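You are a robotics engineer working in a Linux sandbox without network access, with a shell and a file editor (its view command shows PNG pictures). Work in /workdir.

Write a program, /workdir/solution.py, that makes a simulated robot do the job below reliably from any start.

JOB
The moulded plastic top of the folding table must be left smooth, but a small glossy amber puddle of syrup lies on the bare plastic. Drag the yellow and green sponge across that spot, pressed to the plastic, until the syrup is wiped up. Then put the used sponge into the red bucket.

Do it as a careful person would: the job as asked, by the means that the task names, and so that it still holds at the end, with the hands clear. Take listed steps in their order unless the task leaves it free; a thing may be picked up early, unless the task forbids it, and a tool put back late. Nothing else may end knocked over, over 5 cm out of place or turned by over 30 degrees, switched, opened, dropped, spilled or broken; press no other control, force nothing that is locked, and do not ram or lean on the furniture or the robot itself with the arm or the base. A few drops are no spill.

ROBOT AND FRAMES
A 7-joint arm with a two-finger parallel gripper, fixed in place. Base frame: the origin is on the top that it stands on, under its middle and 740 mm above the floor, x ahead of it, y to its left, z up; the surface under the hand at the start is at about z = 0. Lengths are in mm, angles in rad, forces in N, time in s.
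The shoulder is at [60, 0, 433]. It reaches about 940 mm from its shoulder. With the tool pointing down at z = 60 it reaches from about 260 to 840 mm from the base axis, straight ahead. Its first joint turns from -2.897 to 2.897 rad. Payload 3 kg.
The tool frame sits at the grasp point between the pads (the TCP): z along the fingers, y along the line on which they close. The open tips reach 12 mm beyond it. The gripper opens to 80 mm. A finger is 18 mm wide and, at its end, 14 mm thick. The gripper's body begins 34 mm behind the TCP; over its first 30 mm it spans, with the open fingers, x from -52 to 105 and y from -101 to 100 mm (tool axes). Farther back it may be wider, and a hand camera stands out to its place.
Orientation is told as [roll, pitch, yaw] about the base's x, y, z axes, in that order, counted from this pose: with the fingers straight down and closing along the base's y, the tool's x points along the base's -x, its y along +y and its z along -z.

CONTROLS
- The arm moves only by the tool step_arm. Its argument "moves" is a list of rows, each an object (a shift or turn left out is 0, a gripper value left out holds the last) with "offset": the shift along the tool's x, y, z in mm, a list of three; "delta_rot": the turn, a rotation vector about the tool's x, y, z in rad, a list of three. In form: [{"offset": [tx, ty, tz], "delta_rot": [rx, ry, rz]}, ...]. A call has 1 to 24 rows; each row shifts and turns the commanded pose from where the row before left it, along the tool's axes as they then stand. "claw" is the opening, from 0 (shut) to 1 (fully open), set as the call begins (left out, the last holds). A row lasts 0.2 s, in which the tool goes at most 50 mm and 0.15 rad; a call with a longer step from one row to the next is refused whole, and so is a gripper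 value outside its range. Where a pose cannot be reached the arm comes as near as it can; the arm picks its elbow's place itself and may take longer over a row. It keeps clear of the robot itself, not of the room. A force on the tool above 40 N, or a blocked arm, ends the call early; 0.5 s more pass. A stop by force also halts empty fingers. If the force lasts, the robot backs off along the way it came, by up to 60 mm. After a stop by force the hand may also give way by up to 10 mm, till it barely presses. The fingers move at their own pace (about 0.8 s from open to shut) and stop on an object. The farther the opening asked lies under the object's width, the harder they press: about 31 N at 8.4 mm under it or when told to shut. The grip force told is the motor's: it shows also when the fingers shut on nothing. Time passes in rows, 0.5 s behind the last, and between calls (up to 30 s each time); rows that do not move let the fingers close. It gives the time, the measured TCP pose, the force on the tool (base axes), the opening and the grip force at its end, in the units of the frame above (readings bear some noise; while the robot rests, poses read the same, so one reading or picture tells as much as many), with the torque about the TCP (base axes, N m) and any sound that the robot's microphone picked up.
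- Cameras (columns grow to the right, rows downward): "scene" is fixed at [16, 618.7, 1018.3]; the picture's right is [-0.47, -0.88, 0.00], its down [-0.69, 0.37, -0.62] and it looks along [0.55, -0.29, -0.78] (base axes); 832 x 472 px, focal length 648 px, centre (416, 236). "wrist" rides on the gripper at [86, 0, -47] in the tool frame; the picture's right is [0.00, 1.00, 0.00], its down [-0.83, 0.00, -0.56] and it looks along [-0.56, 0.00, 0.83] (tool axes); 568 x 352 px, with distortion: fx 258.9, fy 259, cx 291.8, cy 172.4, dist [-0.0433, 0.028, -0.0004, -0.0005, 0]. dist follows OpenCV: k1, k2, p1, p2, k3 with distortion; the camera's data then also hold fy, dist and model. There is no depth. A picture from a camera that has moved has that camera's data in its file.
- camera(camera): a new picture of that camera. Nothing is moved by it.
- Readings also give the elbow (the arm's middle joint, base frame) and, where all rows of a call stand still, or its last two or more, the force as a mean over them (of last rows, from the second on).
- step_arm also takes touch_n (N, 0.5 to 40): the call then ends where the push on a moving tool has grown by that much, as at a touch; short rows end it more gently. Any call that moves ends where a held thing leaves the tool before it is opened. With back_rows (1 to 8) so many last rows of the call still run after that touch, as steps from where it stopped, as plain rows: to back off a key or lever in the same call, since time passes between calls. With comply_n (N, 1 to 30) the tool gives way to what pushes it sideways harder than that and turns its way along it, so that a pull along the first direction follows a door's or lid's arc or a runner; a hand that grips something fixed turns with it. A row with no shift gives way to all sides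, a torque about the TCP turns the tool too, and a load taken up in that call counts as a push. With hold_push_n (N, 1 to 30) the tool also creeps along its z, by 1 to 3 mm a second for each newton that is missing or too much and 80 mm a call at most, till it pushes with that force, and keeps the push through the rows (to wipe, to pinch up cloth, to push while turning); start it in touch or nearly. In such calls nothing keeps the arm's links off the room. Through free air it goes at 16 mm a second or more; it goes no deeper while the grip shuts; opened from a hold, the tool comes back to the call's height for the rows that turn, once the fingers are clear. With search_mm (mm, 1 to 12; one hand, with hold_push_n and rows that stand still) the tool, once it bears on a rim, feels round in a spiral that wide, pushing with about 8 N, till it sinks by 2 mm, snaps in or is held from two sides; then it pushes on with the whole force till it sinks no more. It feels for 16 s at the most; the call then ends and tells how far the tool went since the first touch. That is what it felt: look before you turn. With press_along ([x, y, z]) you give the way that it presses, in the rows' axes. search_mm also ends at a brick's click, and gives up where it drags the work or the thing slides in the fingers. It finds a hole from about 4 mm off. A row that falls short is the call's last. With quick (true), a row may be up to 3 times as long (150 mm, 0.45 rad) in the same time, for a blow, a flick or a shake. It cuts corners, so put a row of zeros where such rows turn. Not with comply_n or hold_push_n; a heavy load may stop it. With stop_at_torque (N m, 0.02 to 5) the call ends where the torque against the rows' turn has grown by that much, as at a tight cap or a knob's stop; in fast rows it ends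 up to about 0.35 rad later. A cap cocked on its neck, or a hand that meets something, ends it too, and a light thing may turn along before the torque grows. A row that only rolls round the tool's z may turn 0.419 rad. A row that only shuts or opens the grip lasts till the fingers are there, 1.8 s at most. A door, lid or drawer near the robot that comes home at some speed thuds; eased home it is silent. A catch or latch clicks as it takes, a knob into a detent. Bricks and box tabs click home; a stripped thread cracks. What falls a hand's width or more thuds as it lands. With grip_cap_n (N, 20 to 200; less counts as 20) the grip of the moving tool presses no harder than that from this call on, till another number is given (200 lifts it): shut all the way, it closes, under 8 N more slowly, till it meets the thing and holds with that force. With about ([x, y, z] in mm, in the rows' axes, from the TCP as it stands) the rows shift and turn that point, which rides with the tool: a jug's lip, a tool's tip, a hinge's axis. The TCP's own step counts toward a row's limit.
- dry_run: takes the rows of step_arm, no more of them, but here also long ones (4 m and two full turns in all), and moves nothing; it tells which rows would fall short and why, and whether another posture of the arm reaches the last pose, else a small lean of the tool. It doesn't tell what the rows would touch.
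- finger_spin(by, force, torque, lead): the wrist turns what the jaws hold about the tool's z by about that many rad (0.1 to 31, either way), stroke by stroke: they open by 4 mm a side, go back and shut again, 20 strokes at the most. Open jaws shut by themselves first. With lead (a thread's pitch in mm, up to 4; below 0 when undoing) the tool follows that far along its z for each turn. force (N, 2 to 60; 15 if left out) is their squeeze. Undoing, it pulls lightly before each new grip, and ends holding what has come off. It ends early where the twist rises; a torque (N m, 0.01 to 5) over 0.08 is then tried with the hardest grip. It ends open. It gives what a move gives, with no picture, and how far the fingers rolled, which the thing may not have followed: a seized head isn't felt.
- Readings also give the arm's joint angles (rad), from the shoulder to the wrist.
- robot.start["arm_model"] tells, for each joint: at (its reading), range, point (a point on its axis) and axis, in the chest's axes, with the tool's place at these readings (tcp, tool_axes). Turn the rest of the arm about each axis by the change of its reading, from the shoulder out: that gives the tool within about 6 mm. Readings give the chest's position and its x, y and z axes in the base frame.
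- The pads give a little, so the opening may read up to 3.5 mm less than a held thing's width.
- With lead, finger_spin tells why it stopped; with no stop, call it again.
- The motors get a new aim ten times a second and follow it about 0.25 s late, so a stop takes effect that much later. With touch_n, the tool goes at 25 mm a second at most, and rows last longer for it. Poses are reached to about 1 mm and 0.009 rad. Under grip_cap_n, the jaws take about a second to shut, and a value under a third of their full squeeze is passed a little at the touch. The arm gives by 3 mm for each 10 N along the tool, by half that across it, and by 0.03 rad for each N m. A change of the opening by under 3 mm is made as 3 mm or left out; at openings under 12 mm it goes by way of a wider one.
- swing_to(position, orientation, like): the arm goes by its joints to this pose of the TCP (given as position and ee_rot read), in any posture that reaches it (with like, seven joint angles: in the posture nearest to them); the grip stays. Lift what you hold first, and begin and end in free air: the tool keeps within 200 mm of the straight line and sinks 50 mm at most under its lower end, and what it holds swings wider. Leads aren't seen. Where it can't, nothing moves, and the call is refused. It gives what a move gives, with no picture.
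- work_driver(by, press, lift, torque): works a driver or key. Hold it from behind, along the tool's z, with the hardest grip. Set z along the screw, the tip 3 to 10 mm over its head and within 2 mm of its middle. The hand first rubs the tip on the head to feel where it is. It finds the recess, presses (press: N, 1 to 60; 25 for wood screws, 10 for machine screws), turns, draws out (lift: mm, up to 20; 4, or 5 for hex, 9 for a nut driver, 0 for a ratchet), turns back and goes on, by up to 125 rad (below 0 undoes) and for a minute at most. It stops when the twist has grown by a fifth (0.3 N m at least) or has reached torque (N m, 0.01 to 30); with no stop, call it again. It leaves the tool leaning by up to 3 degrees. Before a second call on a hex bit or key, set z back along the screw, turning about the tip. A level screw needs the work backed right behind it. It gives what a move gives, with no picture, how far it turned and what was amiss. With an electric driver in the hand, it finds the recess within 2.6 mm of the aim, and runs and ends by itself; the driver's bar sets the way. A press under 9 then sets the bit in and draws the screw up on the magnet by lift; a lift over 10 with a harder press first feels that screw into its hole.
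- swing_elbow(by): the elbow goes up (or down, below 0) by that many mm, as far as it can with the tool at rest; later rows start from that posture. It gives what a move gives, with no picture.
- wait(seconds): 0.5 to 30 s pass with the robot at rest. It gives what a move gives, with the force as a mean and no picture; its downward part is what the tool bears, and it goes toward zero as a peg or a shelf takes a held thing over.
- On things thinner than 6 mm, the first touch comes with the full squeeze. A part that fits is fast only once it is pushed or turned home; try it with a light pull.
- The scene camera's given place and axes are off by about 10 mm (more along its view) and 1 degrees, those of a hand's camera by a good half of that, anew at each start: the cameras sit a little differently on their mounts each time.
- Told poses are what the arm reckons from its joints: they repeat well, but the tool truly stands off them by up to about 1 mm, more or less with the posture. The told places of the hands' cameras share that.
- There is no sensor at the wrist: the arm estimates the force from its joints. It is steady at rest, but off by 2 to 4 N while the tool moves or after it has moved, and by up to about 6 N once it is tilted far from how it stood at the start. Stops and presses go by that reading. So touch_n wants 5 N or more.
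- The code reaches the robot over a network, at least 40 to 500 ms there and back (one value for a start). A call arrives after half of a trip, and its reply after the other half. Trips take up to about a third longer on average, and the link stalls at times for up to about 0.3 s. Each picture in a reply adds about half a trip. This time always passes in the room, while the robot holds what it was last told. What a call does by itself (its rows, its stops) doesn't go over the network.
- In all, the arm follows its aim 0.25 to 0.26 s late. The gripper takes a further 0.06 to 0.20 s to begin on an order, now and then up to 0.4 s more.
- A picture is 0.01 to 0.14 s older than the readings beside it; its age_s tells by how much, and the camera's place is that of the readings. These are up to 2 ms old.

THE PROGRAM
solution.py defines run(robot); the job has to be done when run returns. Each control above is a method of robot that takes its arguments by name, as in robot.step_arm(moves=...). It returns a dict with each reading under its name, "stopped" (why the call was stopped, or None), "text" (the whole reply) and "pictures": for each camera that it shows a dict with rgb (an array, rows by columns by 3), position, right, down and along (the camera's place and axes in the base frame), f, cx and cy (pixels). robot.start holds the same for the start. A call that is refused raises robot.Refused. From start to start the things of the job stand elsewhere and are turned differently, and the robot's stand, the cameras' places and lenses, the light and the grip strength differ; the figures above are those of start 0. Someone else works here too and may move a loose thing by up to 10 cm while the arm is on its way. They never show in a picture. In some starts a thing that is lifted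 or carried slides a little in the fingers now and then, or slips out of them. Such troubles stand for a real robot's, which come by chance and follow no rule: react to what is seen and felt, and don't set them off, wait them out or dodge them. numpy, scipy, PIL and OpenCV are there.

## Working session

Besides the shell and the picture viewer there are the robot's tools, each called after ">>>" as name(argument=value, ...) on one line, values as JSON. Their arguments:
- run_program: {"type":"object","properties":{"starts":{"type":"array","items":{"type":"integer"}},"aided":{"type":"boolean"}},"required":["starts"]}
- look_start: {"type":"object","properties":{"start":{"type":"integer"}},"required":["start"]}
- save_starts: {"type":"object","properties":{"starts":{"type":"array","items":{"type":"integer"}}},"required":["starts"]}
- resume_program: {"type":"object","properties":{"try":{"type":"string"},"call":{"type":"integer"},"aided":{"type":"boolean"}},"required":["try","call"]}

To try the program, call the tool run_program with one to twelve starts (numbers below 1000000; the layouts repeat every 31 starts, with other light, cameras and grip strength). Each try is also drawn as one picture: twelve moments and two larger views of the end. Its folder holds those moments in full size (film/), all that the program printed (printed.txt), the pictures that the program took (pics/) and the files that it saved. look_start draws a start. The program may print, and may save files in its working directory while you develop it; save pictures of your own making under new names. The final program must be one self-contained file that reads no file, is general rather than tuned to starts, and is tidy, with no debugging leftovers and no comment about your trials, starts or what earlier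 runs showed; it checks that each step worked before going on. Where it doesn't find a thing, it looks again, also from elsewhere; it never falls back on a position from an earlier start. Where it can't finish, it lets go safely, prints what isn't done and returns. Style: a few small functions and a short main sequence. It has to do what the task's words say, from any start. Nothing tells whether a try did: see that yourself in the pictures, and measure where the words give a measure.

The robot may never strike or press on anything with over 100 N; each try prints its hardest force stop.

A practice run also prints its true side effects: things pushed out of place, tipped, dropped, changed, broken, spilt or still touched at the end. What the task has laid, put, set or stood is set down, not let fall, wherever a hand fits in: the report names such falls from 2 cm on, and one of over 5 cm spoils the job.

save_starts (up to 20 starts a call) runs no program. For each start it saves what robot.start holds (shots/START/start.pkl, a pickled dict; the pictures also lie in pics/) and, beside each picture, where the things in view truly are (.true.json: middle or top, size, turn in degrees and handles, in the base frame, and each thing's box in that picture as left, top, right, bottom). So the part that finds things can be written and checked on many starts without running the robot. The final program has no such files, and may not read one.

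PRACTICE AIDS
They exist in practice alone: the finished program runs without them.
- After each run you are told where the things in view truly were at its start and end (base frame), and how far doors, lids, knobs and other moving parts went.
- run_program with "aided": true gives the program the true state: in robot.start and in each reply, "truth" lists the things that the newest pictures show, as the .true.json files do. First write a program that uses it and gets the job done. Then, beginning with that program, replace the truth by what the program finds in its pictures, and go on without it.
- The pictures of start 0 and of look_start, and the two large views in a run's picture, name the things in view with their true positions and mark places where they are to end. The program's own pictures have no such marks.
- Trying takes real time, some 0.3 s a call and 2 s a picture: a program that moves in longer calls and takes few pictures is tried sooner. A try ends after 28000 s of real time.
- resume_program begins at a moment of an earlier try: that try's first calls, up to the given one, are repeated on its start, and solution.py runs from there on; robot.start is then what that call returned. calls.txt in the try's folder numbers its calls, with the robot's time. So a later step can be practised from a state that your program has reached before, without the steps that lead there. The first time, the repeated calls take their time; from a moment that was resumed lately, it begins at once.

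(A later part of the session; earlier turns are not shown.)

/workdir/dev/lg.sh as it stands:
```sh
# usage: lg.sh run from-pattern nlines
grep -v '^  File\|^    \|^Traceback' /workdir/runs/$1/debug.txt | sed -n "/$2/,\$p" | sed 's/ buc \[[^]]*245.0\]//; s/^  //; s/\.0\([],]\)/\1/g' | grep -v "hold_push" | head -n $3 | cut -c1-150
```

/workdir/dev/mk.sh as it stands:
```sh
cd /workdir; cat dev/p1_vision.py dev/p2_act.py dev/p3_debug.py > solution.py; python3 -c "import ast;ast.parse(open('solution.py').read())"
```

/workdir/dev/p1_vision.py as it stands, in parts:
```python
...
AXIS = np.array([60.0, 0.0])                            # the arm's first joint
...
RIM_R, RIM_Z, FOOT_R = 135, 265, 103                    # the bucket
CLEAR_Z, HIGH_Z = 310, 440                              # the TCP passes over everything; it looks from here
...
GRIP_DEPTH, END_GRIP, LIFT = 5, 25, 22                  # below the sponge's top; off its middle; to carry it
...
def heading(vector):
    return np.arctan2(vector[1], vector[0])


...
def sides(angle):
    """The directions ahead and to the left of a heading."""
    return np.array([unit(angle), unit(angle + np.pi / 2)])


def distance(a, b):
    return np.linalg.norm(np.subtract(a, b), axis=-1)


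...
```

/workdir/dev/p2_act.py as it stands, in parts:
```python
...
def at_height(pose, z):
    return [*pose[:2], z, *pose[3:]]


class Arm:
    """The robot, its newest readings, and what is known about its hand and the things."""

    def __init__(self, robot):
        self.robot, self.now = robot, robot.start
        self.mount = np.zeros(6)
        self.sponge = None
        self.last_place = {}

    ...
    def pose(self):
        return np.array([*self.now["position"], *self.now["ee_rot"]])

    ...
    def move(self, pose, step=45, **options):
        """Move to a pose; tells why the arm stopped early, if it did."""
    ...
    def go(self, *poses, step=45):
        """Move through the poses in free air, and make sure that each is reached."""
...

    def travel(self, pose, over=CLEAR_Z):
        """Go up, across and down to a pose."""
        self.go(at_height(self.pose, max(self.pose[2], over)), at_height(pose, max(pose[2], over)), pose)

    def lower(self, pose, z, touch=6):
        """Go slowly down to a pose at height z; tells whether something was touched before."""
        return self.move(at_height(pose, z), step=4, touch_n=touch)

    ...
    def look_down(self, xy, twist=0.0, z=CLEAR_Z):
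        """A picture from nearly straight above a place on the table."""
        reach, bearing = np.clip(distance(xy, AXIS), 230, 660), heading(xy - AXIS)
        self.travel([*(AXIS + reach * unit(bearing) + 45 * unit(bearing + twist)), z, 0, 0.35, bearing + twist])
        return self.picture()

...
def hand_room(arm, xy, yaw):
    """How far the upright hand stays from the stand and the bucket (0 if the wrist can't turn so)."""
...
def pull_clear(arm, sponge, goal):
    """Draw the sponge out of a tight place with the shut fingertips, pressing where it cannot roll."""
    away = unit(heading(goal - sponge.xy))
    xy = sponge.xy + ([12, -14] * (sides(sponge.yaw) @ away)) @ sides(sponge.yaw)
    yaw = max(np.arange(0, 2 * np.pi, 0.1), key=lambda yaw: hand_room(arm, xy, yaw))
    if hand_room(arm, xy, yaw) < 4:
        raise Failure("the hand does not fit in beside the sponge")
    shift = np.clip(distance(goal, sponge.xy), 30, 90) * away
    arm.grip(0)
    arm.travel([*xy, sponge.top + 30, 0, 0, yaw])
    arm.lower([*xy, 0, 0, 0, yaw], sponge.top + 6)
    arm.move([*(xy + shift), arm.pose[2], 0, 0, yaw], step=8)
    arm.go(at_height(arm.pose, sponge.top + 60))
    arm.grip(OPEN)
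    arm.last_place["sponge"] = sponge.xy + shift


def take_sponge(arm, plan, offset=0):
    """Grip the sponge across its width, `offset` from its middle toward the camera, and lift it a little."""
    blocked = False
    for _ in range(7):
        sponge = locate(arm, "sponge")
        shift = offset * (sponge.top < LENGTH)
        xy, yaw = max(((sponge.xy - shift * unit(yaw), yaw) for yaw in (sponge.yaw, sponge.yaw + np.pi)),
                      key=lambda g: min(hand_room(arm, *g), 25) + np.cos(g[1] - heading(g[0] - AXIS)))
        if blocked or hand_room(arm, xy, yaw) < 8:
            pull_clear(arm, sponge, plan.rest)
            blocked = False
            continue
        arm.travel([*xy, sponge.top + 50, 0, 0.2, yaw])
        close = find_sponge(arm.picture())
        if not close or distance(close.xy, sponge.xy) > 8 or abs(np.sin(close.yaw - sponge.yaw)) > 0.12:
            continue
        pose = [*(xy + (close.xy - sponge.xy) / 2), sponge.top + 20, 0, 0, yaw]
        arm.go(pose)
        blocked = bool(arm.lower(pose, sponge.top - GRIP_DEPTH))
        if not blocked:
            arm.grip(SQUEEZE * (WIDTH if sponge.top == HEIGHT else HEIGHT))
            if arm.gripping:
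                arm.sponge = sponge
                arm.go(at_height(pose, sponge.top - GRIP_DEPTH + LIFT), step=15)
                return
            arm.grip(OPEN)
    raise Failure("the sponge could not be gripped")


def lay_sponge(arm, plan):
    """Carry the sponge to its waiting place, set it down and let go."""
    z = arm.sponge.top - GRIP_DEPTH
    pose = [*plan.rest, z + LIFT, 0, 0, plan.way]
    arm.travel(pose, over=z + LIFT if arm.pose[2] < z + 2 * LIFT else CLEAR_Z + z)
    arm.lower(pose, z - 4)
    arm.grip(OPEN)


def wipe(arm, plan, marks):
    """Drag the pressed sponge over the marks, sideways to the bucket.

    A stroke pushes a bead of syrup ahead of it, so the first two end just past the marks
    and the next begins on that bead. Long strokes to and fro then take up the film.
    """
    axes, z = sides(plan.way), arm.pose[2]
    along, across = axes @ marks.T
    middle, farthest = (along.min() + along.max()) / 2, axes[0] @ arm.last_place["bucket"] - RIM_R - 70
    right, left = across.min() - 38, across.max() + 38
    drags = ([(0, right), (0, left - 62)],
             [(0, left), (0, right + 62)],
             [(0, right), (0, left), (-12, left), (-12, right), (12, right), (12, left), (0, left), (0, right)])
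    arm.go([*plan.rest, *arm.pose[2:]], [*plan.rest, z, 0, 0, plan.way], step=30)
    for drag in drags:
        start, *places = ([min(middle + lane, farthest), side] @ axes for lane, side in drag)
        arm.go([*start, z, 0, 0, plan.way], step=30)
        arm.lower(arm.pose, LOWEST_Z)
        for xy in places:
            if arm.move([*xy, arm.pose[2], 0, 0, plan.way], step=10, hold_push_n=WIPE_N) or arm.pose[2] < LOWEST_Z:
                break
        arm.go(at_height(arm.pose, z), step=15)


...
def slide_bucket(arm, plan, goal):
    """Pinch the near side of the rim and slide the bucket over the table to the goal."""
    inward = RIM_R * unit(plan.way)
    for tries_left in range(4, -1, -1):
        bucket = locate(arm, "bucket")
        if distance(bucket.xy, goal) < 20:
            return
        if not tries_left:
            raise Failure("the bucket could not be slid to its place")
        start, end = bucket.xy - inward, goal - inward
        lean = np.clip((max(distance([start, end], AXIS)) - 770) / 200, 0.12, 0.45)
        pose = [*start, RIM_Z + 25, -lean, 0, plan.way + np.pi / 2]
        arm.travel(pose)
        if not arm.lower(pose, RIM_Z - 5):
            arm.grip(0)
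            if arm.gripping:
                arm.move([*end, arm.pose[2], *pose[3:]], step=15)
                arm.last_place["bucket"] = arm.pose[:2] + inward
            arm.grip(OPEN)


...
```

```bash
cd /workdir; for s in 11 22; do echo -- $s; grep '^  #.* t[0-9]\|^>' runs/012_start$s/debug.txt | grep -v hold_push | head -n 62 | sed -E "s/ [0-9]+r (\{[^}]*\})? ?/ /; s/F \[[^]]*\] g[0-9/]*//; s/stopped.*//; s/\.0([],])/\1/g; s/ +/ /g" | paste - - | cut -c1-190; done
```

```text
-- 11
 #1 t3 [534 -21 310] [0, 0.35, -0.04] q [ 0. 2.2 -0. -0. ] e735 	 #2 pic[0] w spo [360, 82, 16] buc [844, 31, 133] y86.0 t0
 #3 pic[1] w spo [360, 82, 16] buc [844, 31, 133] y86.0 t0	 #4 t6 [390 -46 310] [0, 0.34, -1.22] q [-0. 2.8 0.3 0.7] e758 
 #5 pic[2] w spo [360, 82, 16] buc [844, 31, 133] y86.0 t0	 #6 t10 [539 7 440] [0, 0.36, 0.29] q [ 0.1 2. -0.1 -0.2] e749 
 #7 pic[3] w spo [360, 82, 16] buc [844, 31, 133] y86.0 t0	 #8 t13 [430 40 310] [-0, 0.35, 1.68] q [ 0.1 2.7 -0.5 -1.1] e759 
 #9 pic[4] w spo [360, 82, 16] buc [844, 31, 133] y86.0 t0	 #10 t16 [367 13 340] [0, 0.35, 0.39] q [ 0.1 2.7 -0.1 -0.3] e755 
 #11 pic[5] w spo [360, 82, 16] buc [844, 31, 133] y86.0 t0	 #12 t18 [540 -7 309] [0, 0.35, -0.01] q [ 0.1 2.2 -0. 0. ] e731 
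 #13 pic[7] w spo [360, 82, 16] buc [844, 31, 133] y86.0 t0 buc [844, 31, 245]	 #14 t21 [804 20 441] [0, 0, 0.03] q [ 0.1 1. -0. 0. ] e624 
 #15 pic[8] w spo [360, 82, 16] buc [844, 31, 133] y86.0 t0 buc [844, 31, 245]	 #16 t24 [345 -21 400] [-0, 0.35, -0.08] q [ 0. 2.7 0. -0. ] e744 
 #17 pic[9] w spo [360, 82, 16] buc [844, 31, 133] y86.0 t0	> clean_table
> take_sponge	 #18 t25 [392 76 310] [-0, 0.36, 0.22] q [ 0.2 2.6 0. -0. ] e758 
 #19 pic[10] w spo [360, 82, 16] buc [844, 31, 133] y86.0 t0	 #20 t29 [360 80 310] [-0, 0.2, 1.53] q [ 0.1 2.9 -0.2 -1.1] e747 
 #21 t31 [359 81 82] [0, 0.2, 1.53] q [-0. 2.7 -1.3 -0.1] e686 	 #22 pic[11] w spo [360, 82, 16] buc [844, 31, 133] y86.0 t0
 #23 t32 [360 82 52] [-0.01, 0, 1.53] q [ 0. 2.5 -2. 0.5] e643 	 #24 t34 [360 82 27] [0, -0.01, 1.53] q [ 0.1 2.5 -2.1 0.5] e618 
 #25 t36 [360 82 28] [0, -0.01, 1.53] q [ 0.1 2.5 -2.1 0.5] e620 	 #26 t37 [360 82 48] [0, 0, 1.53] q [ 0. 2.5 -2. 0.4] e638 
> wipe	 #27 t38 [334 36 48] [0, 0, 1.53] q [ 0.1 2.6 -2.2 0.5] e642 
 #28 t41 [334 36 48] [-0, 0, 0.09] q [ 0.4 2.6 -2. 1.6] e635 	 #29 t43 [508 -70 49] [-0, -0, 0.09] q [ 0.4 2.3 -1.2 0.6] e613 
 #30 t45 [508 -70 29] [-0, -0, 0.09] q [ 0.4 2.3 -1.2 0.7] e597 	 #32 t49 [500 11 46] [0, 0, 0.09] q [ 0.4 2.3 -1.2 0.8] e613 
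 #33 t51 [495 73 48] [0, 0, 0.09] q [ 0.4 2.3 -1.2 1. ] e614 	 #34 t53 [496 74 28] [0, 0, 0.09] q [ 0.4 2.3 -1.3 1. ] e598 
 #36 t56 [502 -8 45] [-0, 0, 0.09] q [ 0.4 2.3 -1.2 0.8] e615 	 #37 t58 [502 -7 49] [-0, 0, 0.09] q [ 0.4 2.3 -1.2 0.8] e618 
 #38 t59 [508 -69 48] [-0, 0, 0.09] q [ 0.4 2.3 -1.1 0.6] e615 	 #39 t61 [509 -69 29] [-0, -0, 0.09] q [ 0.3 2.3 -1.2 0.6] e598 
 #47 t81 [506 -69 45] [0.01, 0, 0.1] q [ 0.3 2.3 -1. 0.5] e617 	 #48 t82 [507 -67 48] [0.01, 0, 0.1] q [ 0.3 2.3 -1. 0.5] e619 
> lay_sponge	 #49 t84 [334 37 50] [0, -0, 0.09] q [ 0.2 2.6 -2.1 1.7] e641 
 #50 t86 [333 36 30] [0, 0, 0.09] q [ 0.3 2.6 -2.1 1.8] e621 	 #51 t87 [334 36 30] [-0, 0, 0.09] q [ 0.3 2.6 -2.1 1.8] e619 
 #52 t90 [349 38 305] [-0, 0, 0.09] q [ 0.8 3. 0.7 -0.5] e692 SHORT 	 #53 t91 [349 38 306] [-0, 0, 0.09] q [ 0.8 3. 0.7 -0.5] e692 SHORT 
 #54 t93 [544 -1 310] [0.01, 0.35, 0] q [ 1.1 2.1 -0.3 0.2] e719 	 #55 pic[12] w spo [334, 36, 16] buc [844, 31, 133] y86.0 t0 buc [844, 31, 245]
> put_in_bucket	> slide_bucket
 #56 t96 [805 31 439] [-0.01, 0, 0.04] q [ 0.8 1. -0.6 0.2] e603 	 #57 pic[13] w spo [334, 36, 16] buc [844, 31, 133] y86.0 t0 buc [844, 31, 245]
 #58 t99 [710 20 310] [-0.12, 0, 1.66] q [ 1.2 1.8 -0.9 -1.1] e635 	 #59 t100 [710 20 290] [-0.12, 0, 1.66] q [ 1.1 1.9 -0.9 -1.1] e627 
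 #60 t102 [710 20 260] [-0.12, 0, 1.67] q [ 1.1 1.9 -0.9 -1.1] e616 	 #61 t104 [710 20 260] [-0.12, 0, 1.66] q [ 1.1 1.9 -0.9 -1.1] e617 
 #62 t107 [580 7 260] [-0.12, 0, 1.67] q [ 1.3 2.3 -0.9 -1. ] e680 	 #63 t109 [580 6 260] [-0.12, -0, 1.67] q [ 1.3 2.3 -0.9 -1. ] e679 
 #64 t110 [580 7 311] [-0.12, -0, 1.67] q [ 1.5 2.3 -0.8 -1.1] e694 	 #65 t114 [689 18 439] [0, -0, 0.02] q [ 1.1 1.7 -0.4 0.3] e702 
-- 22
 #1 t3 [508 -43 310] [0, 0.35, -0.1] q [-0.3 2.3 0. -0. ] e742 	 #2 pic[0] w spo [279, 0, 16] buc [971, 1, 133] y-177.0 t0
 #3 pic[1] w spo [279, 0, 16] buc [971, 1, 133] y-177.0 t0	 #4 t6 [341 -75 310] [0, 0.34, -1.31] q [-0.4 2.9 0.1 0.9] e743 
 #5 pic[2] w spo [279, 0, 16] buc [971, 1, 133] y-177.0 t0	 #6 t10 [495 -38 440] [0, 0.35, 0.18] q [-0.3 2.1 -0.1 -0.2] e757 
 #7 pic[3] w spo [279, 0, 16] buc [971, 1, 133] y-177.0 t0	 #8 t13 [389 6 310] [-0, 0.35, 1.59] q [-0.3 2.9 -0.6 -1. ] e750 
 #9 pic[4] w spo [279, 0, 16] buc [971, 1, 133] y-177.0 t0	 #10 t17 [332 -14 340] [0, 0.36, 0.28] q [-0.3 2.8 -0.2 -0.1] e745 
 #11 pic[5] w spo [279, 0, 16] buc [971, 1, 133] y-177.0 t0	 #12 t19 [495 -51 310] [0, 0.35, -0.11] q [-0.3 2.3 0. -0. ] e745 
 #13 pic[7] w spo [279, 0, 16] buc [971, 1, 133] y-177.0 t0	 #14 t22 [805 -1 440] [-0, 0, 0] q [-0.2 1. 0.2 -0.1] e621 
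 #15 pic[8] w spo [279, 0, 16] buc [971, 1, 133] y-177.0 t0 buc [971, 1, 245]	 #16 t26 [318 -93 400] [0, 0.35, -0.36] q [-0.4 2.7 -0.2 0.2] e730 
 #17 pic[9] w spo [279, 0, 16] buc [971, 1, 133] y-177.0 t0	> clean_table
> take_sponge	 #18 t28 [335 14 311] [-0, 0.35, 0.05] q [-0.2 2.8 -0.1 0.1] e752 
 #19 pic[10] w spo [279, 0, 16] buc [971, 1, 133] y-177.0 t0	 #20 t34 [394 -2 310] [-0, 0.2, 2.78] q [-0.7 3. -0.9 -2.2] e718 
 #21 t37 [328 -2 82] [0, 0.2, 2.77] q [ 0.5 2.7 -2.4 -0.7] e677 	 #22 pic[11] w spo [279, 0, 16] buc [971, 1, 133] y-177.0 t0
 #23 t39 [278 0 52] [0, -0, 2.77] q [ 0.3 2.7 -2.3 -0.9] e644 	 #24 t41 [279 -1 27] [-0, 0, 2.77] q [ 0.3 2.7 -2.4 -0.8] e619 
 #25 t43 [279 -1 28] [-0, 0, 2.77] q [ 0.3 2.7 -2.4 -0.8] e620 	 #26 t44 [279 -1 48] [0, -0, 2.77] q [ 0.3 2.7 -2.3 -0.9] e642 
> wipe	 #27 t46 [312 7 48] [0, -0, 2.77] q [ 0.3 2.6 -2.2 -0.9] e641 
 #28 t51 [312 8 48] [0, -0, 0.1] q [ 0.7 2.7 -2.1 1.3] e588 	 #29 t53 [ 458 -120 48] [0, 0, 0.1] q [ 0.7 2.4 -1.6 0.7] e579 
 #30 t56 [ 459 -120 27] [0, 0, 0.09] q [ 0.7 2.3 -1.6 0.7] e562 	 #32 t60 [449 -40 47] [-0, -0, 0.1] q [ 0.8 2.4 -1.6 0.9] e580 
 #33 t61 [444 22 49] [-0, -0, 0.1] q [ 0.8 2.5 -1.7 1.1] e574 	 #34 t63 [444 22 27] [-0, -0, 0.1] q [ 0.7 2.4 -1.7 1.1] e555 
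 #36 t67 [452 -58 47] [0, 0.01, 0.1] q [ 0.7 2.4 -1.6 0.8] e587 	 #37 t69 [ 458 -119 48] [0, -0, 0.1] q [ 0.7 2.4 -1.5 0.7] e588 
 #38 t71 [ 459 -119 28] [0, -0, 0.1] q [ 0.7 2.3 -1.6 0.7] e572 	 #46 t92 [ 457 -119 46] [0, 0, 0.1] q [ 0.5 2.4 -1.4 0.6] e605 
 #47 t93 [ 458 -117 49] [0.01, 0.01, 0.1] q [ 0.6 2.4 -1.4 0.6] e606 	> lay_sponge
 #48 t95 [312 8 49] [-0, -0, 0.1] q [ 0.6 2.7 -2.1 1.4] e621 	 #49 t98 [312 8 26] [-0, -0, 0.09] q [ 0.6 2.7 -2.1 1.5] e593 
 #50 t100 [312 8 26] [-0, -0, 0.09] q [ 0.6 2.7 -2.1 1.5] e593 	 #51 t104 [349 9 310] [-0, 0, 0.09] q [ 0.7 3. 0.6 -0.5] e703 
 #52 t106 [494 -57 310] [-0, 0.34, -0.13] q [ 0.9 2.3 -0. 0. ] e746 	 #53 pic[12] w spo [313, 8, 16] buc [971, 1, 133] y-177.0 t0
> put_in_bucket	> slide_bucket
 #54 t109 [806 2 438] [0, 0.01, 0] q [ 0.8 1. -0.5 0.2] e604 	 #55 pic[13] w spo [313, 8, 16] buc [971, 1, 133] y-177.0 t0 buc [971, 1, 245]
 #56 t113 [833 -12 311] [-0.13, 0, 1.67] q [ 0.9 1.2 -0.8 -1.3] e559 	 #57 t114 [833 -12 290] [-0.12, 0, 1.68] q [ 0.9 1.2 -0.8 -1.3] e551 
 #58 t117 [833 -11 260] [-0.12, -0.01, 1.67] q [ 0.9 1.2 -0.8 -1.3] e539 	 #59 t119 [833 -11 260] [-0.12, -0.01, 1.67] q [ 0.9 1.2 -0.8 -1.3] e539 
 #60 t123 [579 -39 260] [-0.12, 0, 1.68] q [ 1.2 2.4 -0.8 -1.2] e692 	 #61 t125 [579 -39 259] [-0.12, 0, 1.67] q [ 1.2 2.4 -0.8 -1.2] e692 
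 #62 t126 [579 -38 310] [-0.12, 0, 1.67] q [ 1.5 2.3 -0.7 -1.3] e710 	 #63 t130 [689 -24 440] [0, -0, -0.04] q [ 1. 1.7 -0.4 0.2] e705 
 #64 pic[14] w spo [313, 8, 16] buc [720, -30, 133] y-179.0 t0 buc [720, -30, 245]	> take_sponge
```

```bash
cd /workdir; python3 - <<'E'
s=open('dev/p2_act.py').read()
def rep(a,b,new):
    global s
    i=s.index(a); j=s.index(b,i)
    s=s[:i]+new+s[j:]
rep('    def travel','    def lower','''    def raise_elbow(self):
        """Bring the elbow back on top if it has drifted sideways, as it does close to the base."""
        joints = self.now["joint angles"]
        if max(abs(joints[2]), abs(joints[4])) > 0.3:
            self.now = self.robot.swing_elbow(by=300)

    def travel(self, pose, over=CLEAR_Z):
        """Go up, across and down to a pose."""
        for end in (self.pose, pose):
            self.go(at_height(end, max(end[2], over)))
            self.raise_elbow()
        self.go(pose)

''')
s=s.replace("min(hand_room(arm, *g), 25)","min(hand_room(arm, *g), 15)")
s=s.replace('''        arm.go([*start, z, 0, 0, plan.way], step=30)
''','''        arm.go([*start, z, 0, 0, plan.way], step=30)
        arm.raise_elbow()
''')
open('dev/p2_act.py','w').write(s)
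E
sh dev/mk.sh
```

```text
(no output)
```

>>> run_program(starts=[8,22,11,14,12,10], aided=true)

```text
start 8: the program ran to its end; ended at 234 s after 140 calls; force stops 0; side effects: none; picture: runs/015_start8/film.png
truly, at the start (base frame, mm): sponge middle [181.0, -192.0, 16.0]; bucket middle [677.0, -675.0, 133.0], turned 51.0 degrees
truly, at the end (base frame, mm): sponge middle [654.0, -660.0, 20.0]; bucket middle [669.0, -672.0, 133.0], turned 52.0 degrees; bucket handle middle [773.0, -754.0, 238.0], turned to 93.0 degrees (shut 93.0, open -93.0)
truly, parts that move: bucket handle turns from 93 (shut) to -93 (open) degrees: 93 at the start, 93 to 93 on the way, 93 at the end

start 22: the program ran to its end; ended at 192 s after 104 calls; force stops 0; side effects: none; picture: runs/015_start22/film.png
truly, at the start (base frame, mm): sponge middle [279.0, 0.0, 16.0]; bucket middle [971.0, 1.0, 133.0], turned -177.0 degrees
truly, at the end (base frame, mm): sponge middle [954.0, -10.0, 20.0]; bucket middle [970.0, -11.0, 133.0], turned 176.0 degrees; bucket handle middle [979.0, 121.0, 238.0], turned to 93.0 degrees (shut 93.0, open -93.0)
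truly, parts that move: bucket handle turns from 93 (shut) to -93 (open) degrees: 93 at the start, 93 to 93 on the way, 93 at the end

start 11: the program ran to its end; ended at 194 s after 121 calls; force stops 0; side effects: none; picture: runs/015_start11/film.png
truly, at the start (base frame, mm): sponge middle [360.0, 82.0, 16.0]; bucket middle [844.0, 31.0, 133.0], turned 86.0 degrees
truly, at the end (base frame, mm): sponge middle [824.0, 42.0, 20.0]; bucket middle [842.0, 44.0, 133.0], turned 95.0 degrees; bucket handle middle [975.0, 55.0, 238.0], turned to 93.0 degrees (shut 93.0, open -93.0)
truly, parts that move: bucket handle turns from 93 (shut) to -93 (open) degrees: 93 at the start, 93 to 93 on the way, 93 at the end

start 14: the program ran to its end; ended at 201 s after 115 calls; force stops 0; side effects: none; picture: runs/015_start14/film.png
truly, at the start (base frame, mm): sponge middle [344.0, 41.0, 16.0]; bucket middle [973.0, 85.0, 133.0], turned 173.0 degrees
truly, at the end (base frame, mm): sponge middle [955.0, 82.0, 20.0]; bucket middle [972.0, 83.0, 133.0], turned 176.0 degrees; bucket handle middle [981.0, 216.0, 238.0], turned to 93.0 degrees (shut 93.0, open -93.0)
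truly, parts that move: bucket handle turns from 93 (shut) to -93 (open) degrees: 93 at the start, 93 to 93 on the way, 93 at the end

start 12: the program ran to its end; ended at 214 s after 114 calls; force stops 0; side effects: none; picture: runs/015_start12/film.png
truly, at the start (base frame, mm): sponge middle [484.0, 92.0, 16.0]; bucket middle [941.0, 17.0, 133.0], turned 179.0 degrees
truly, at the end (base frame, mm): sponge middle [919.0, 20.0, 20.0]; bucket middle [935.0, 18.0, 133.0], turned 174.0 degrees; bucket handle middle [948.0, 150.0, 238.0], turned to 93.0 degrees (shut 93.0, open -93.0)
truly, parts that move: bucket handle turns from 93 (shut) to -93 (open) degrees: 93 at the start, 93 to 93 on the way, 93 at the end

start 10: the program ran to its end; ended at 16 s after 13 calls; force stops 0; side effects: sponge was laid on the spill, not wiped over it; picture: runs/015_start10/film.png
truly, at the start (base frame, mm): sponge middle [243.0, 328.0, 16.0]; bucket middle [648.0, 699.0, 133.0], turned 45.0 degrees; detergent bottle cap middle [523.0, 28.0, 174.0], turned -135.0 degrees; softener bottle cap middle [594.0, -42.0, 174.0], turned -135.0 degrees
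truly, at the end (base frame, mm): sponge middle [243.0, 328.0, 16.0]; bucket middle [648.0, 699.0, 133.0], turned 45.0 degrees; bucket handle middle [743.0, 606.0, 238.0], turned to 93.0 degrees (shut 93.0, open -93.0)
truly, parts that move: bucket handle turns from 93 (shut) to -93 (open) degrees: 93 at the start, 93 to 93 on the way, 93 at the end
Not done: wiping up the syrup and putting the sponge away (a place is out of the arm's reach).
```

```bash
cd /workdir; sh dev/lg.sh 015_start10 '.' 20; cat > dev/key.sh <<'E'
# key events of every start of a run
for d in /workdir/runs/$1_start*; do echo "-- $(basename $d): $(grep -c '' $d/debug.txt) lines; steps: $(grep '^>\|^!\|^= residue\|^= sponge_in' $d/debug.txt | sed 's/^> //; s/^= //; s/clean_table//; s/put_in_bucket/|/; s/put_bucket_back/|/; s/_sponge//; s/_bucket//' | tr '\n' ' ')"
grep 'SHORT\|heard\|stopped' $d/debug.txt | grep -v 'touch$\|touch $' | cut -c1-190 | head -6
grep -B1 "claw': 1.0" $d/debug.txt | grep 'touch_n.: 8' | cut -c1-170
done
E
sh dev/key.sh 015; python3 dev/chk.py '01[025]'
```

```text
= find_syrup [488.7 503. ]
= find_sponge None
= find_bucket None
= find_syrup [505.9 488.6]
= find_sponge (array([247.1, 327.1]), 3.06, 32, True)
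= find_bucket [673.8 685.5]
#1 t4 14r  [535 521 310] [-0, 0.35, 0.83] F [0 1 0] g80/0 q [ 0.3  0.9 -0.3  0.1] e557  
#2 t4 0r {'by': 300} [535 520 311] [-0, 0.35, 0.83] F [0 1 0] g80/0 q [ 0.3  0.9 -0.3  0.1] e557  
#3 pic[0] w spo [243, 328, 16] buc [648, 699, 133] y45.0 t0
= find_syrup [493.9 491.9]
#4 pic[1] w spo [243, 328, 16] buc [648, 699, 133] y45.0 t0
#5 t6 0r {'by': 300} [535 520 310] [-0, 0.35, 0.83] F [0 1 0] g80/0 q [ 0.3  0.9 -0.3  0.1] e557  
#6 t8 11r  [457 386 311] [-0, 0.35, -0.35] F [1 1 1] g80/0 q [0.3 2.  0.3 0.9] e716  
#7 pic[2] w spo [243, 328, 16] buc [648, 699, 133] y45.0 t0
#8 t12 13r  [510 532 439] [0, 0.35, 1.15] F [0 1 0] g80/0 q [ 0.3  0.5 -0.3 -0.2] e536  
#9 t13 0r {'by': 300} [510 532 439] [0, 0.35, 1.15] F [0 1 0] g80/0 q [ 0.3  0.5 -0.3 -0.2] e535  
#10 pic[3] w spo [243, 328, 16] buc [648, 699, 133] y45.0 t0
#11 t14 0r {'by': 300} [510 532 439] [0, 0.35, 1.15] F [0 1 0] g80/0 q [ 0.3  0.5 -0.3 -0.2] e536  
#12 t15 12r  [504 529 429] [0, 0.35, 1.28] F [-1  0  0] g80/0 q [ 0.5  0.1 -0.6 -0.4] e479 SHORT 
#13 t16 11r  [504 529 428] [0, 0.35, 1.29] F [0 0 0] g80/0 q [ 0.6  0.1 -0.7 -0.4] e481 SHORT 
-- 015_start10: 20 lines; steps: 
  #12 t15 12r  [504 529 429] [0.0, 0.35, 1.28] F [-1  0  0] g80/0 q [ 0.5  0.1 -0.6 -0.4] e479 SHORT 
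  #13 t16 11r  [504 529 428] [0.0, 0.35, 1.29] F [0 0 0] g80/0 q [ 0.6  0.1 -0.7 -0.4] e481 SHORT 
-- 015_start11: 155 lines; steps:  take wipe lay residue 0 | slide take lower_into sponge_in True | slide 
  #93 t141 3r {'claw': 0.45} [310  33  28] [0.0, -0.01, 0.08] F [-1  0  4] g38/7 q [-0.2  2.9 -0.3  0.4] e606  stopped in row 3: the held thing left the tool
  #102 t165 3r {'touch_n': 8} [683  22  56] [0.0, 0.42, 0.04] F [0 0 1] g37/6 q [ 0.2  1.4 -0.2  0.1] e516  
-- 015_start12: 155 lines; steps:  take wipe lay residue 0 | slide take lower_into sponge_in True | slide 
  #97 t180 3r {'touch_n': 8} [686  -7  56] [-0.0, 0.42, -0.01] F [-1 -3  1] g38/5 q [ 0.1  1.4 -0.1  0. ] e515  
-- 015_start14: 149 lines; steps:  take wipe lay residue 0 | slide take lower_into sponge_in True | slide 
  #97 t169 2r {'touch_n': 8} [679  60  56] [-0.01, 0.42, 0.1] F [ 1 -1  0] g37/6 q [ 0.2  1.4 -0.2  0.1] e517  
-- 015_start22: 138 lines; steps:  take wipe lay residue 0 | slide take lower_into sponge_in True | slide 
  #29 t40 8r {'touch_n': 6} [280  -1  39] [0.0, 0.0, -0.37] F [0 1 1] g80/0 q [0.1 3.  0.1 0.3] e612 SHORT 
  #87 t159 3r {'touch_n': 8} [688 -29  56] [0.0, 0.42, -0.04] F [-2  2  2] g38/6 q [-0.   1.4  0.  -0. ] e513  
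-- 015_start8: 176 lines; steps:  take pull_clear wipe lay residue 0 | slide take lower_into sponge_in True | slide 
  #31 t45 8r {'touch_n': 6} [ 186 -181   42] [-0.0, 0.0, 2.0] F [ 2 -3  4] g0/30 q [ 0.  3.  0. -3.] e615 SHORT 
  #114 t196 3r {'touch_n': 8} [ 446 -488   56] [0.0, 0.42, -0.9] F [ 0 -2  1] g38/6 q [ 0.3  1.4 -0.3  0.1] e514  
runs/010_start1 sponge err [2.6 1.6 2.5 1.4 4.6 1.  5. ] bucket err [7.6 7.1 1.  3.8 0.7 1.7 7.2]
runs/010_start3 sponge err [1.1 1.3 1.2 1.  1.  0.8 1.4 1.3 2.8] bucket err [2.7 6.1 6.7 4.3 4.5 1.4 4.  1.4 1.9 2.4]
runs/010_start6 sponge err [2.1 0.8 1.7 1.9 1.  1.6 1.5] bucket err [5.4 5.4 1.4 4.5 1.6 0.9 4.4]
runs/015_start8 sponge err [1.4 0.8 1.2 0.9 1.  1.1 0.9 2. ] bucket err [6.7 1.2 1.8 5.5 1.4 1.9 1.1 1.1]
runs/012_start8 sponge err [1.2 0.1 1.1 1. ] bucket err [1.2]
runs/010_start8 sponge err [1.5 0.3 1.6 1.1] bucket err [0.9]
runs/015_start11 sponge err [0.4 1.5 1.1 0.9 1.3 0.6 0.3 1.  0.4] bucket err [0.5 0.9 0.7 4.3 0.6 0.5 0.8 0.7]
runs/012_start11 sponge err [1.7 1.4 0.8 1.7 1.  0.5 1.4 1.4 1.4 1.3 1.3 1.1 0.7 0.9 0.5 0.4] bucket err [0.9 1.3 0.6 4.7 0.6 0.7 0.5 4.2 0.2 1.5 0.3 0.3 3.6 0.2 1.  0.3 4.1 0.4 0.9 0.6 4.3 0.4 0.8 0.5 0.7]
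runs/015_start12 sponge err [2.4 2.4 1.6 1.8 1.4 6.  1.5 6.4] bucket err [9.8 5.6 2.5 2.8 6.1 2.7 2.4 2.7 6.1]
runs/010_start13 sponge err [1.6 1.4 1.8 2.7 1.5 1.9 0.6] bucket err [6.6 6.7]
runs/012_start13 sponge err [1.5 1.7 2.1 2.7 1.6 1.5 0.7 1.3 1.4] bucket err [6.5 6.8 6.9 0.9 3.5 0.7 0.9 0.7 6.7]
runs/015_start14 sponge err [0.6 2.5 1.5 0.9 2.1 1.  2.9] bucket err [1.5 1.3 1.6 4.1 2.  0.6 2.5 2.5]
runs/012_start22 sponge err [0.6 1.2 1.3 1.4 1.1 0.9 1.1 0.5 0.8 0.9 0.8 0.2 0.3 0.7 1.  0.6] bucket err [3.4 3.7 1.8 3.9 1.3 1.3 1.4 3.4 1.2 1.5 0.9 3.1 0.8 0.9 0.9 0.6 3.3 1.  1.6 0.7 3.  1.2 1.2 1.2 2.1]
runs/015_start22 sponge err [0.3 0.9 1.2 1.5 1.1 0.3 1.5 0.5] bucket err [3.2 3.8 1.3 3.  0.9 0.6 1.3 2.9]
runs/010_start27 sponge err [1.8 1.2 1.5 2.  1.5 1.6 1.8 1.8 1.8 1.9] bucket err [4.4]
runs/012_start27 sponge err [1.4 1.3 1.5 2.2 2.1 1.4 1.5 1.5 1.2 1.6 1.9] bucket err [4.1 3.8 3.  3.8 2.1 0.5 2.5 4.6]
runs/012_start30 sponge err [0.5 2.7 1.6 0.6 1.  0.8 1.5 0.6 2.3] bucket err [1.7 1.7 1.4 3.9 2.  1.9 1.5 2.1]
```

View /workdir/pics/chk.png

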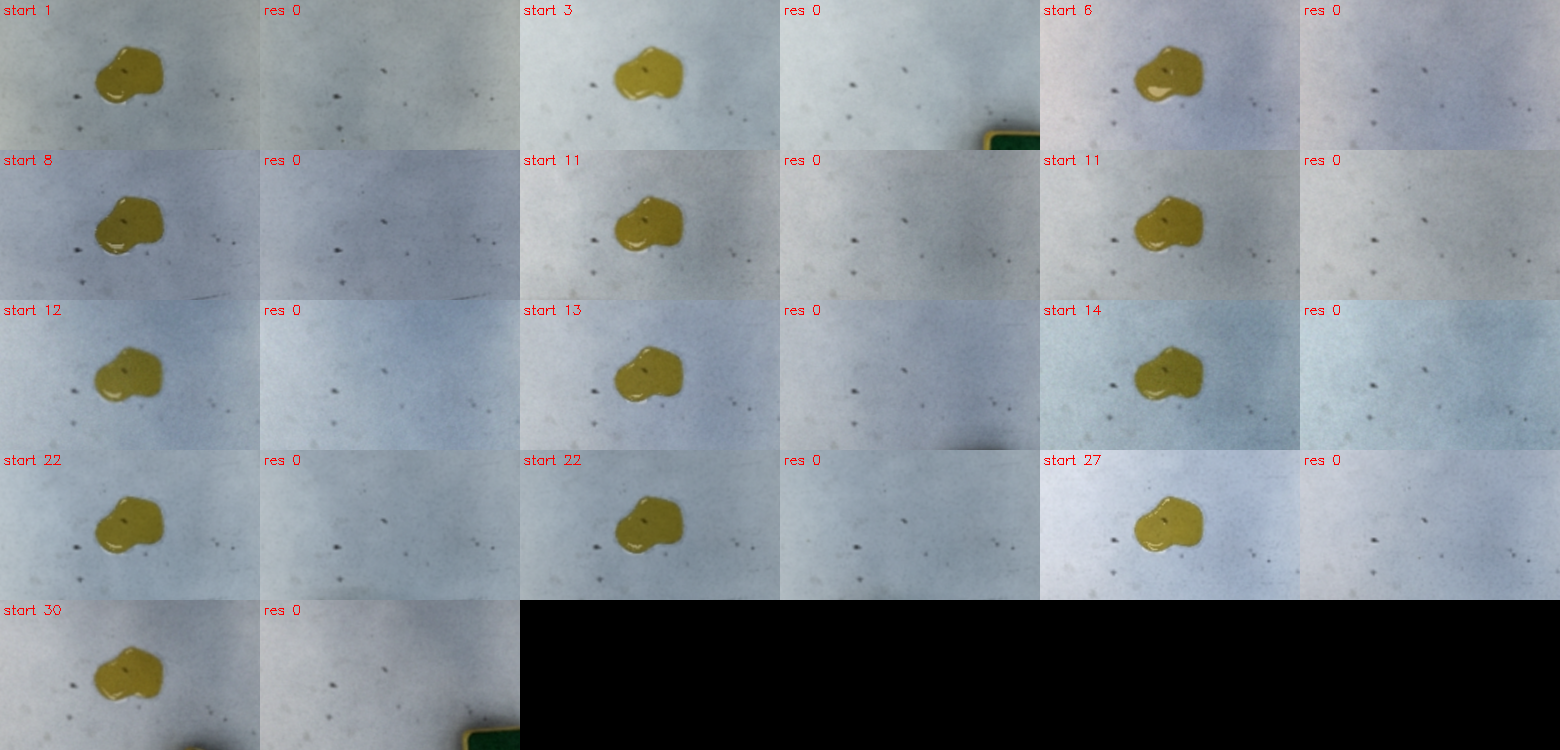

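```bash
cd /workdir; python3 - <<'E'
import numpy as np
from scipy.optimize import fsolve
def rot(a): return np.array([[np.cos(a),np.sin(a)],[-np.sin(a),np.cos(a)]])  # about +y, (x,z)
E=np.array([-64,320.3]);W=np.array([327.4,287.6]);T=np.array([415.5,80.6]); q0=np.array([-0.45256,2.3185,1.27514])
def fk(q):
    d=q-q0; t=W+rot(d[2])@(T-W); t=E+rot(d[1])@(t-E); return rot(d[0])@t+[0,433], d.sum()
def ik(r,z,lean):
    return fsolve(lambda q:[*(fk(q)[0]-[r,z]),100*(fk(q)[1]-lean)],[0.5,2.6,0.1])
np.set_printoptions(precision=2,suppress=True)
for lean in (0,0.08,0.15):
  for r in (190,205,220,235,250):
    print(lean,r,[ik(r,z,lean) for z in (27,42,52,82)])
print(ik(700,440,.35),ik(645,440,.35),ik(745,440,0),ik(795,310,-.12))
E
grep -c . runs/015_start22/calls.txt; sh dev/lg.sh 015_start22 '> clean_table' 16
```

```text
0 190 [array([ 0.86,  3.  , -0.72]), array([ 0.79,  3.04, -0.69]), array([ 0.73,  3.07, -0.66]), array([ 0.56,  3.15, -0.56])]
0 205 [array([ 0.82,  2.98, -0.66]), array([ 0.75,  3.02, -0.63]), array([ 0.7 ,  3.05, -0.6 ]), array([ 0.52,  3.12, -0.5 ])]
0 220 [array([ 0.79,  2.96, -0.61]), array([ 0.72,  2.99, -0.57]), array([ 0.67,  3.02, -0.55]), array([ 0.5 ,  3.09, -0.45])]
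0 235 [array([ 0.76,  2.93, -0.55]), array([ 0.69,  2.97, -0.52]), array([ 0.64,  2.99, -0.49]), array([ 0.48,  3.06, -0.4 ])]
0 250 [array([ 0.74,  2.9 , -0.5 ]), array([ 0.67,  2.94, -0.47]), array([ 0.62,  2.96, -0.44]), array([ 0.47,  3.02, -0.35])]
0.08 190 [array([ 0.79,  2.99, -0.56]), array([ 0.71,  3.03, -0.52]), array([ 0.66,  3.06, -0.5 ]), array([ 0.48,  3.13, -0.39])]
0.08 205 [array([ 0.76,  2.97, -0.51]), array([ 0.68,  3.01, -0.47]), array([ 0.63,  3.03, -0.44]), array([ 0.46,  3.1 , -0.34])]
0.08 220 [array([ 0.73,  2.94, -0.45]), array([ 0.66,  2.98, -0.42]), array([ 0.61,  3.  , -0.39]), array([ 0.44,  3.07, -0.29])]
0.08 235 [array([ 0.71,  2.91, -0.4 ]), array([ 0.64,  2.95, -0.37]), array([ 0.59,  2.97, -0.34]), array([ 0.43,  3.03, -0.24])]
0.08 250 [array([ 0.69,  2.88, -0.35]), array([ 0.62,  2.92, -0.32]), array([ 0.58,  2.94, -0.29]), array([ 0.42,  3.  , -0.2 ])]
0.15 190 [array([ 0.74,  2.98, -0.43]), array([ 0.66,  3.02, -0.39]), array([ 0.61,  3.04, -0.36]), array([ 0.43,  3.11, -0.25])]
0.15 205 [array([ 0.71,  2.95, -0.37]), array([ 0.64,  2.99, -0.33]), array([ 0.58,  3.01, -0.3 ]), array([ 0.42,  3.08, -0.2 ])]
0.15 220 [array([ 0.69,  2.92, -0.32]), array([ 0.62,  2.96, -0.28]), array([ 0.57,  2.98, -0.26]), array([ 0.41,  3.04, -0.16])]
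0.15 235 [array([ 0.67,  2.89, -0.27]), array([ 0.6 ,  2.93, -0.24]), array([ 0.55,  2.95, -0.21]), array([ 0.4 ,  3.01, -0.11])]
0.15 250 [array([ 0.66,  2.86, -0.23]), array([ 0.59,  2.89, -0.19]), array([ 0.54,  2.91, -0.17]), array([ 0.4 ,  2.97, -0.07])]
[0.99 0.47 2.01] [0.57 1.18 1.74] [0.69 1.03 1.42] [0.88 1.08 1.07]
104
> clean_table
> take_sponge
#23 t33 5r  [335  14 311] [-0, 0.35, 0.05] F [0 1 2] g80/0 q [0.  2.8 0.  0. ] e754  
#24 pic[10] w spo [279, 0, 16] buc [971, 1, 133] y-177.0 t0
= find_sponge (array([278.7,  -1.1]), 2.77, 32, True)
#25 t35 6r  [304  -2 310] [0, 0.2, -0.38] F [-3  2  2] g80/0 q [0.  3.  0.1 0.3] e726  
#26 t37 7r  [282  -1  82] [-0, 0.2, -0.37] F [0 1 2] g80/0 q [ 0.3  3.   0.6 -0.1] e692  
#27 pic[11] w spo [279, 0, 16] buc [971, 1, 133] y-177.0 t0
= find_sponge (array([279.3,  -0.1]), 2.77, 32, True)
#28 t39 3r  [280   0  52] [0, 0, -0.38] F [-1  0  2] g80/0 q [0.3 3.  0.4 0. ] e623  
#29 t40 8r {'touch_n': 6} [280  -1  39] [0, 0, -0.37] F [0 1 1] g80/0 q [0.1 3.  0.1 0.3] e612 SHORT 
#30 t42 3r {'claw': 0.45} [280  -1  40] [-0, 0, -0.37] F [-1  2  5] g37/5 q [0.1 3.  0.1 0.3] e614  
#31 t43 2r  [278  -1  48] [-0, 0, -0.37] F [-1  1  2] g37/4 q [0.1 3.  0.1 0.3] e624  
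> wipe
#32 t45 3r  [312   6  49] [-0, 0, -0.37] F [-2  1  2] g37/3 q [0.1 2.9 0.1 0.3] e638  
#33 t46 5r  [312   6  47] [0, -0, 0.09] F [0 2 2] g37/3 q [-0.   2.9 -0.1 -0. ] e636  <stdin>:8: RuntimeWarning: The iteration is not making good progress, as measured by the 
 improvement from the last ten iterations.
```

```bash
cd /workdir; python3 - <<'E'
s=open('dev/p2_act.py').read()
def sub(a,b):
    global s
    assert s.count(a)==1,(a,s.count(a)); s=s.replace(a,b)
sub('''class Arm:''','''def upright(xy, z, yaw):
    """A pose with the fingers down; close to the base they lean as much as the wrist's joint needs."""
    lean, twist = np.clip((255 - distance(xy, AXIS)) / 400, 0, 0.16), yaw - heading(xy - AXIS)
    return [*xy, z, lean * np.sin(twist), lean * np.cos(twist), yaw]


class Arm:''')
sub('''        """Go slowly down to a pose at height z; tells whether something was touched before."""
        return self.move(at_height(pose, z), step=4, touch_n=touch)''','''        """Go slowly down to a pose at height z, or until a touch; tells whether the hand got there."""
        return not self.move(at_height(pose, z), step=4, touch_n=touch) and self.pose[2] < z + 4''')
sub("abs(joints[4])) > 0.3","abs(joints[4])) > 0.45")
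sub("np.clip(distance(xy, AXIS), 230, 660)","np.clip(distance(xy, AXIS), 230, 600)")
sub('''    arm.travel([*xy, sponge.top + 30, 0, 0, yaw])
    arm.lower([*xy, 0, 0, 0, yaw], sponge.top + 6)
    arm.move([*(xy + shift), arm.pose[2], 0, 0, yaw], step=8)
''','''    pose = upright(xy, sponge.top + 30, yaw)
    arm.travel(pose)
    arm.lower(pose, sponge.top + 6)
    arm.move(upright(xy + shift, arm.pose[2], yaw), step=8)
''')
sub('''        if not close or distance(close.xy, sponge.xy) > 8 or abs(np.sin(close.yaw - sponge.yaw)) > 0.12:
            continue
        pose = [*(xy + (close.xy - sponge.xy) / 2), sponge.top + 20, 0, 0, yaw]
        arm.go(pose)
        blocked = bool(arm.lower(pose, sponge.top - GRIP_DEPTH))
''','''        if (not close or any(abs(sides(yaw) @ (close.xy - sponge.xy)) > [15, 7])
                or abs(np.sin(close.yaw - sponge.yaw)) > 0.12):
            continue
        pose = upright(xy + (close.xy - sponge.xy) / 2, sponge.top + 20, yaw)
        arm.go(pose)
        blocked = not arm.lower(pose, sponge.top - GRIP_DEPTH)
''')
sub("pose = [*plan.rest, z + LIFT, 0, 0, plan.way]","pose = upright(plan.rest, z + LIFT, plan.way)")
sub("[*plan.rest, z, 0, 0, plan.way], step=30)","upright(plan.rest, z, plan.way), step=30)")
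sub("        if not arm.lower(pose, RIM_Z - 5):","        if arm.lower(pose, RIM_Z - 5):")
open('dev/p2_act.py','w').write(s)
E
sh dev/mk.sh
```

```text
(no output)
```

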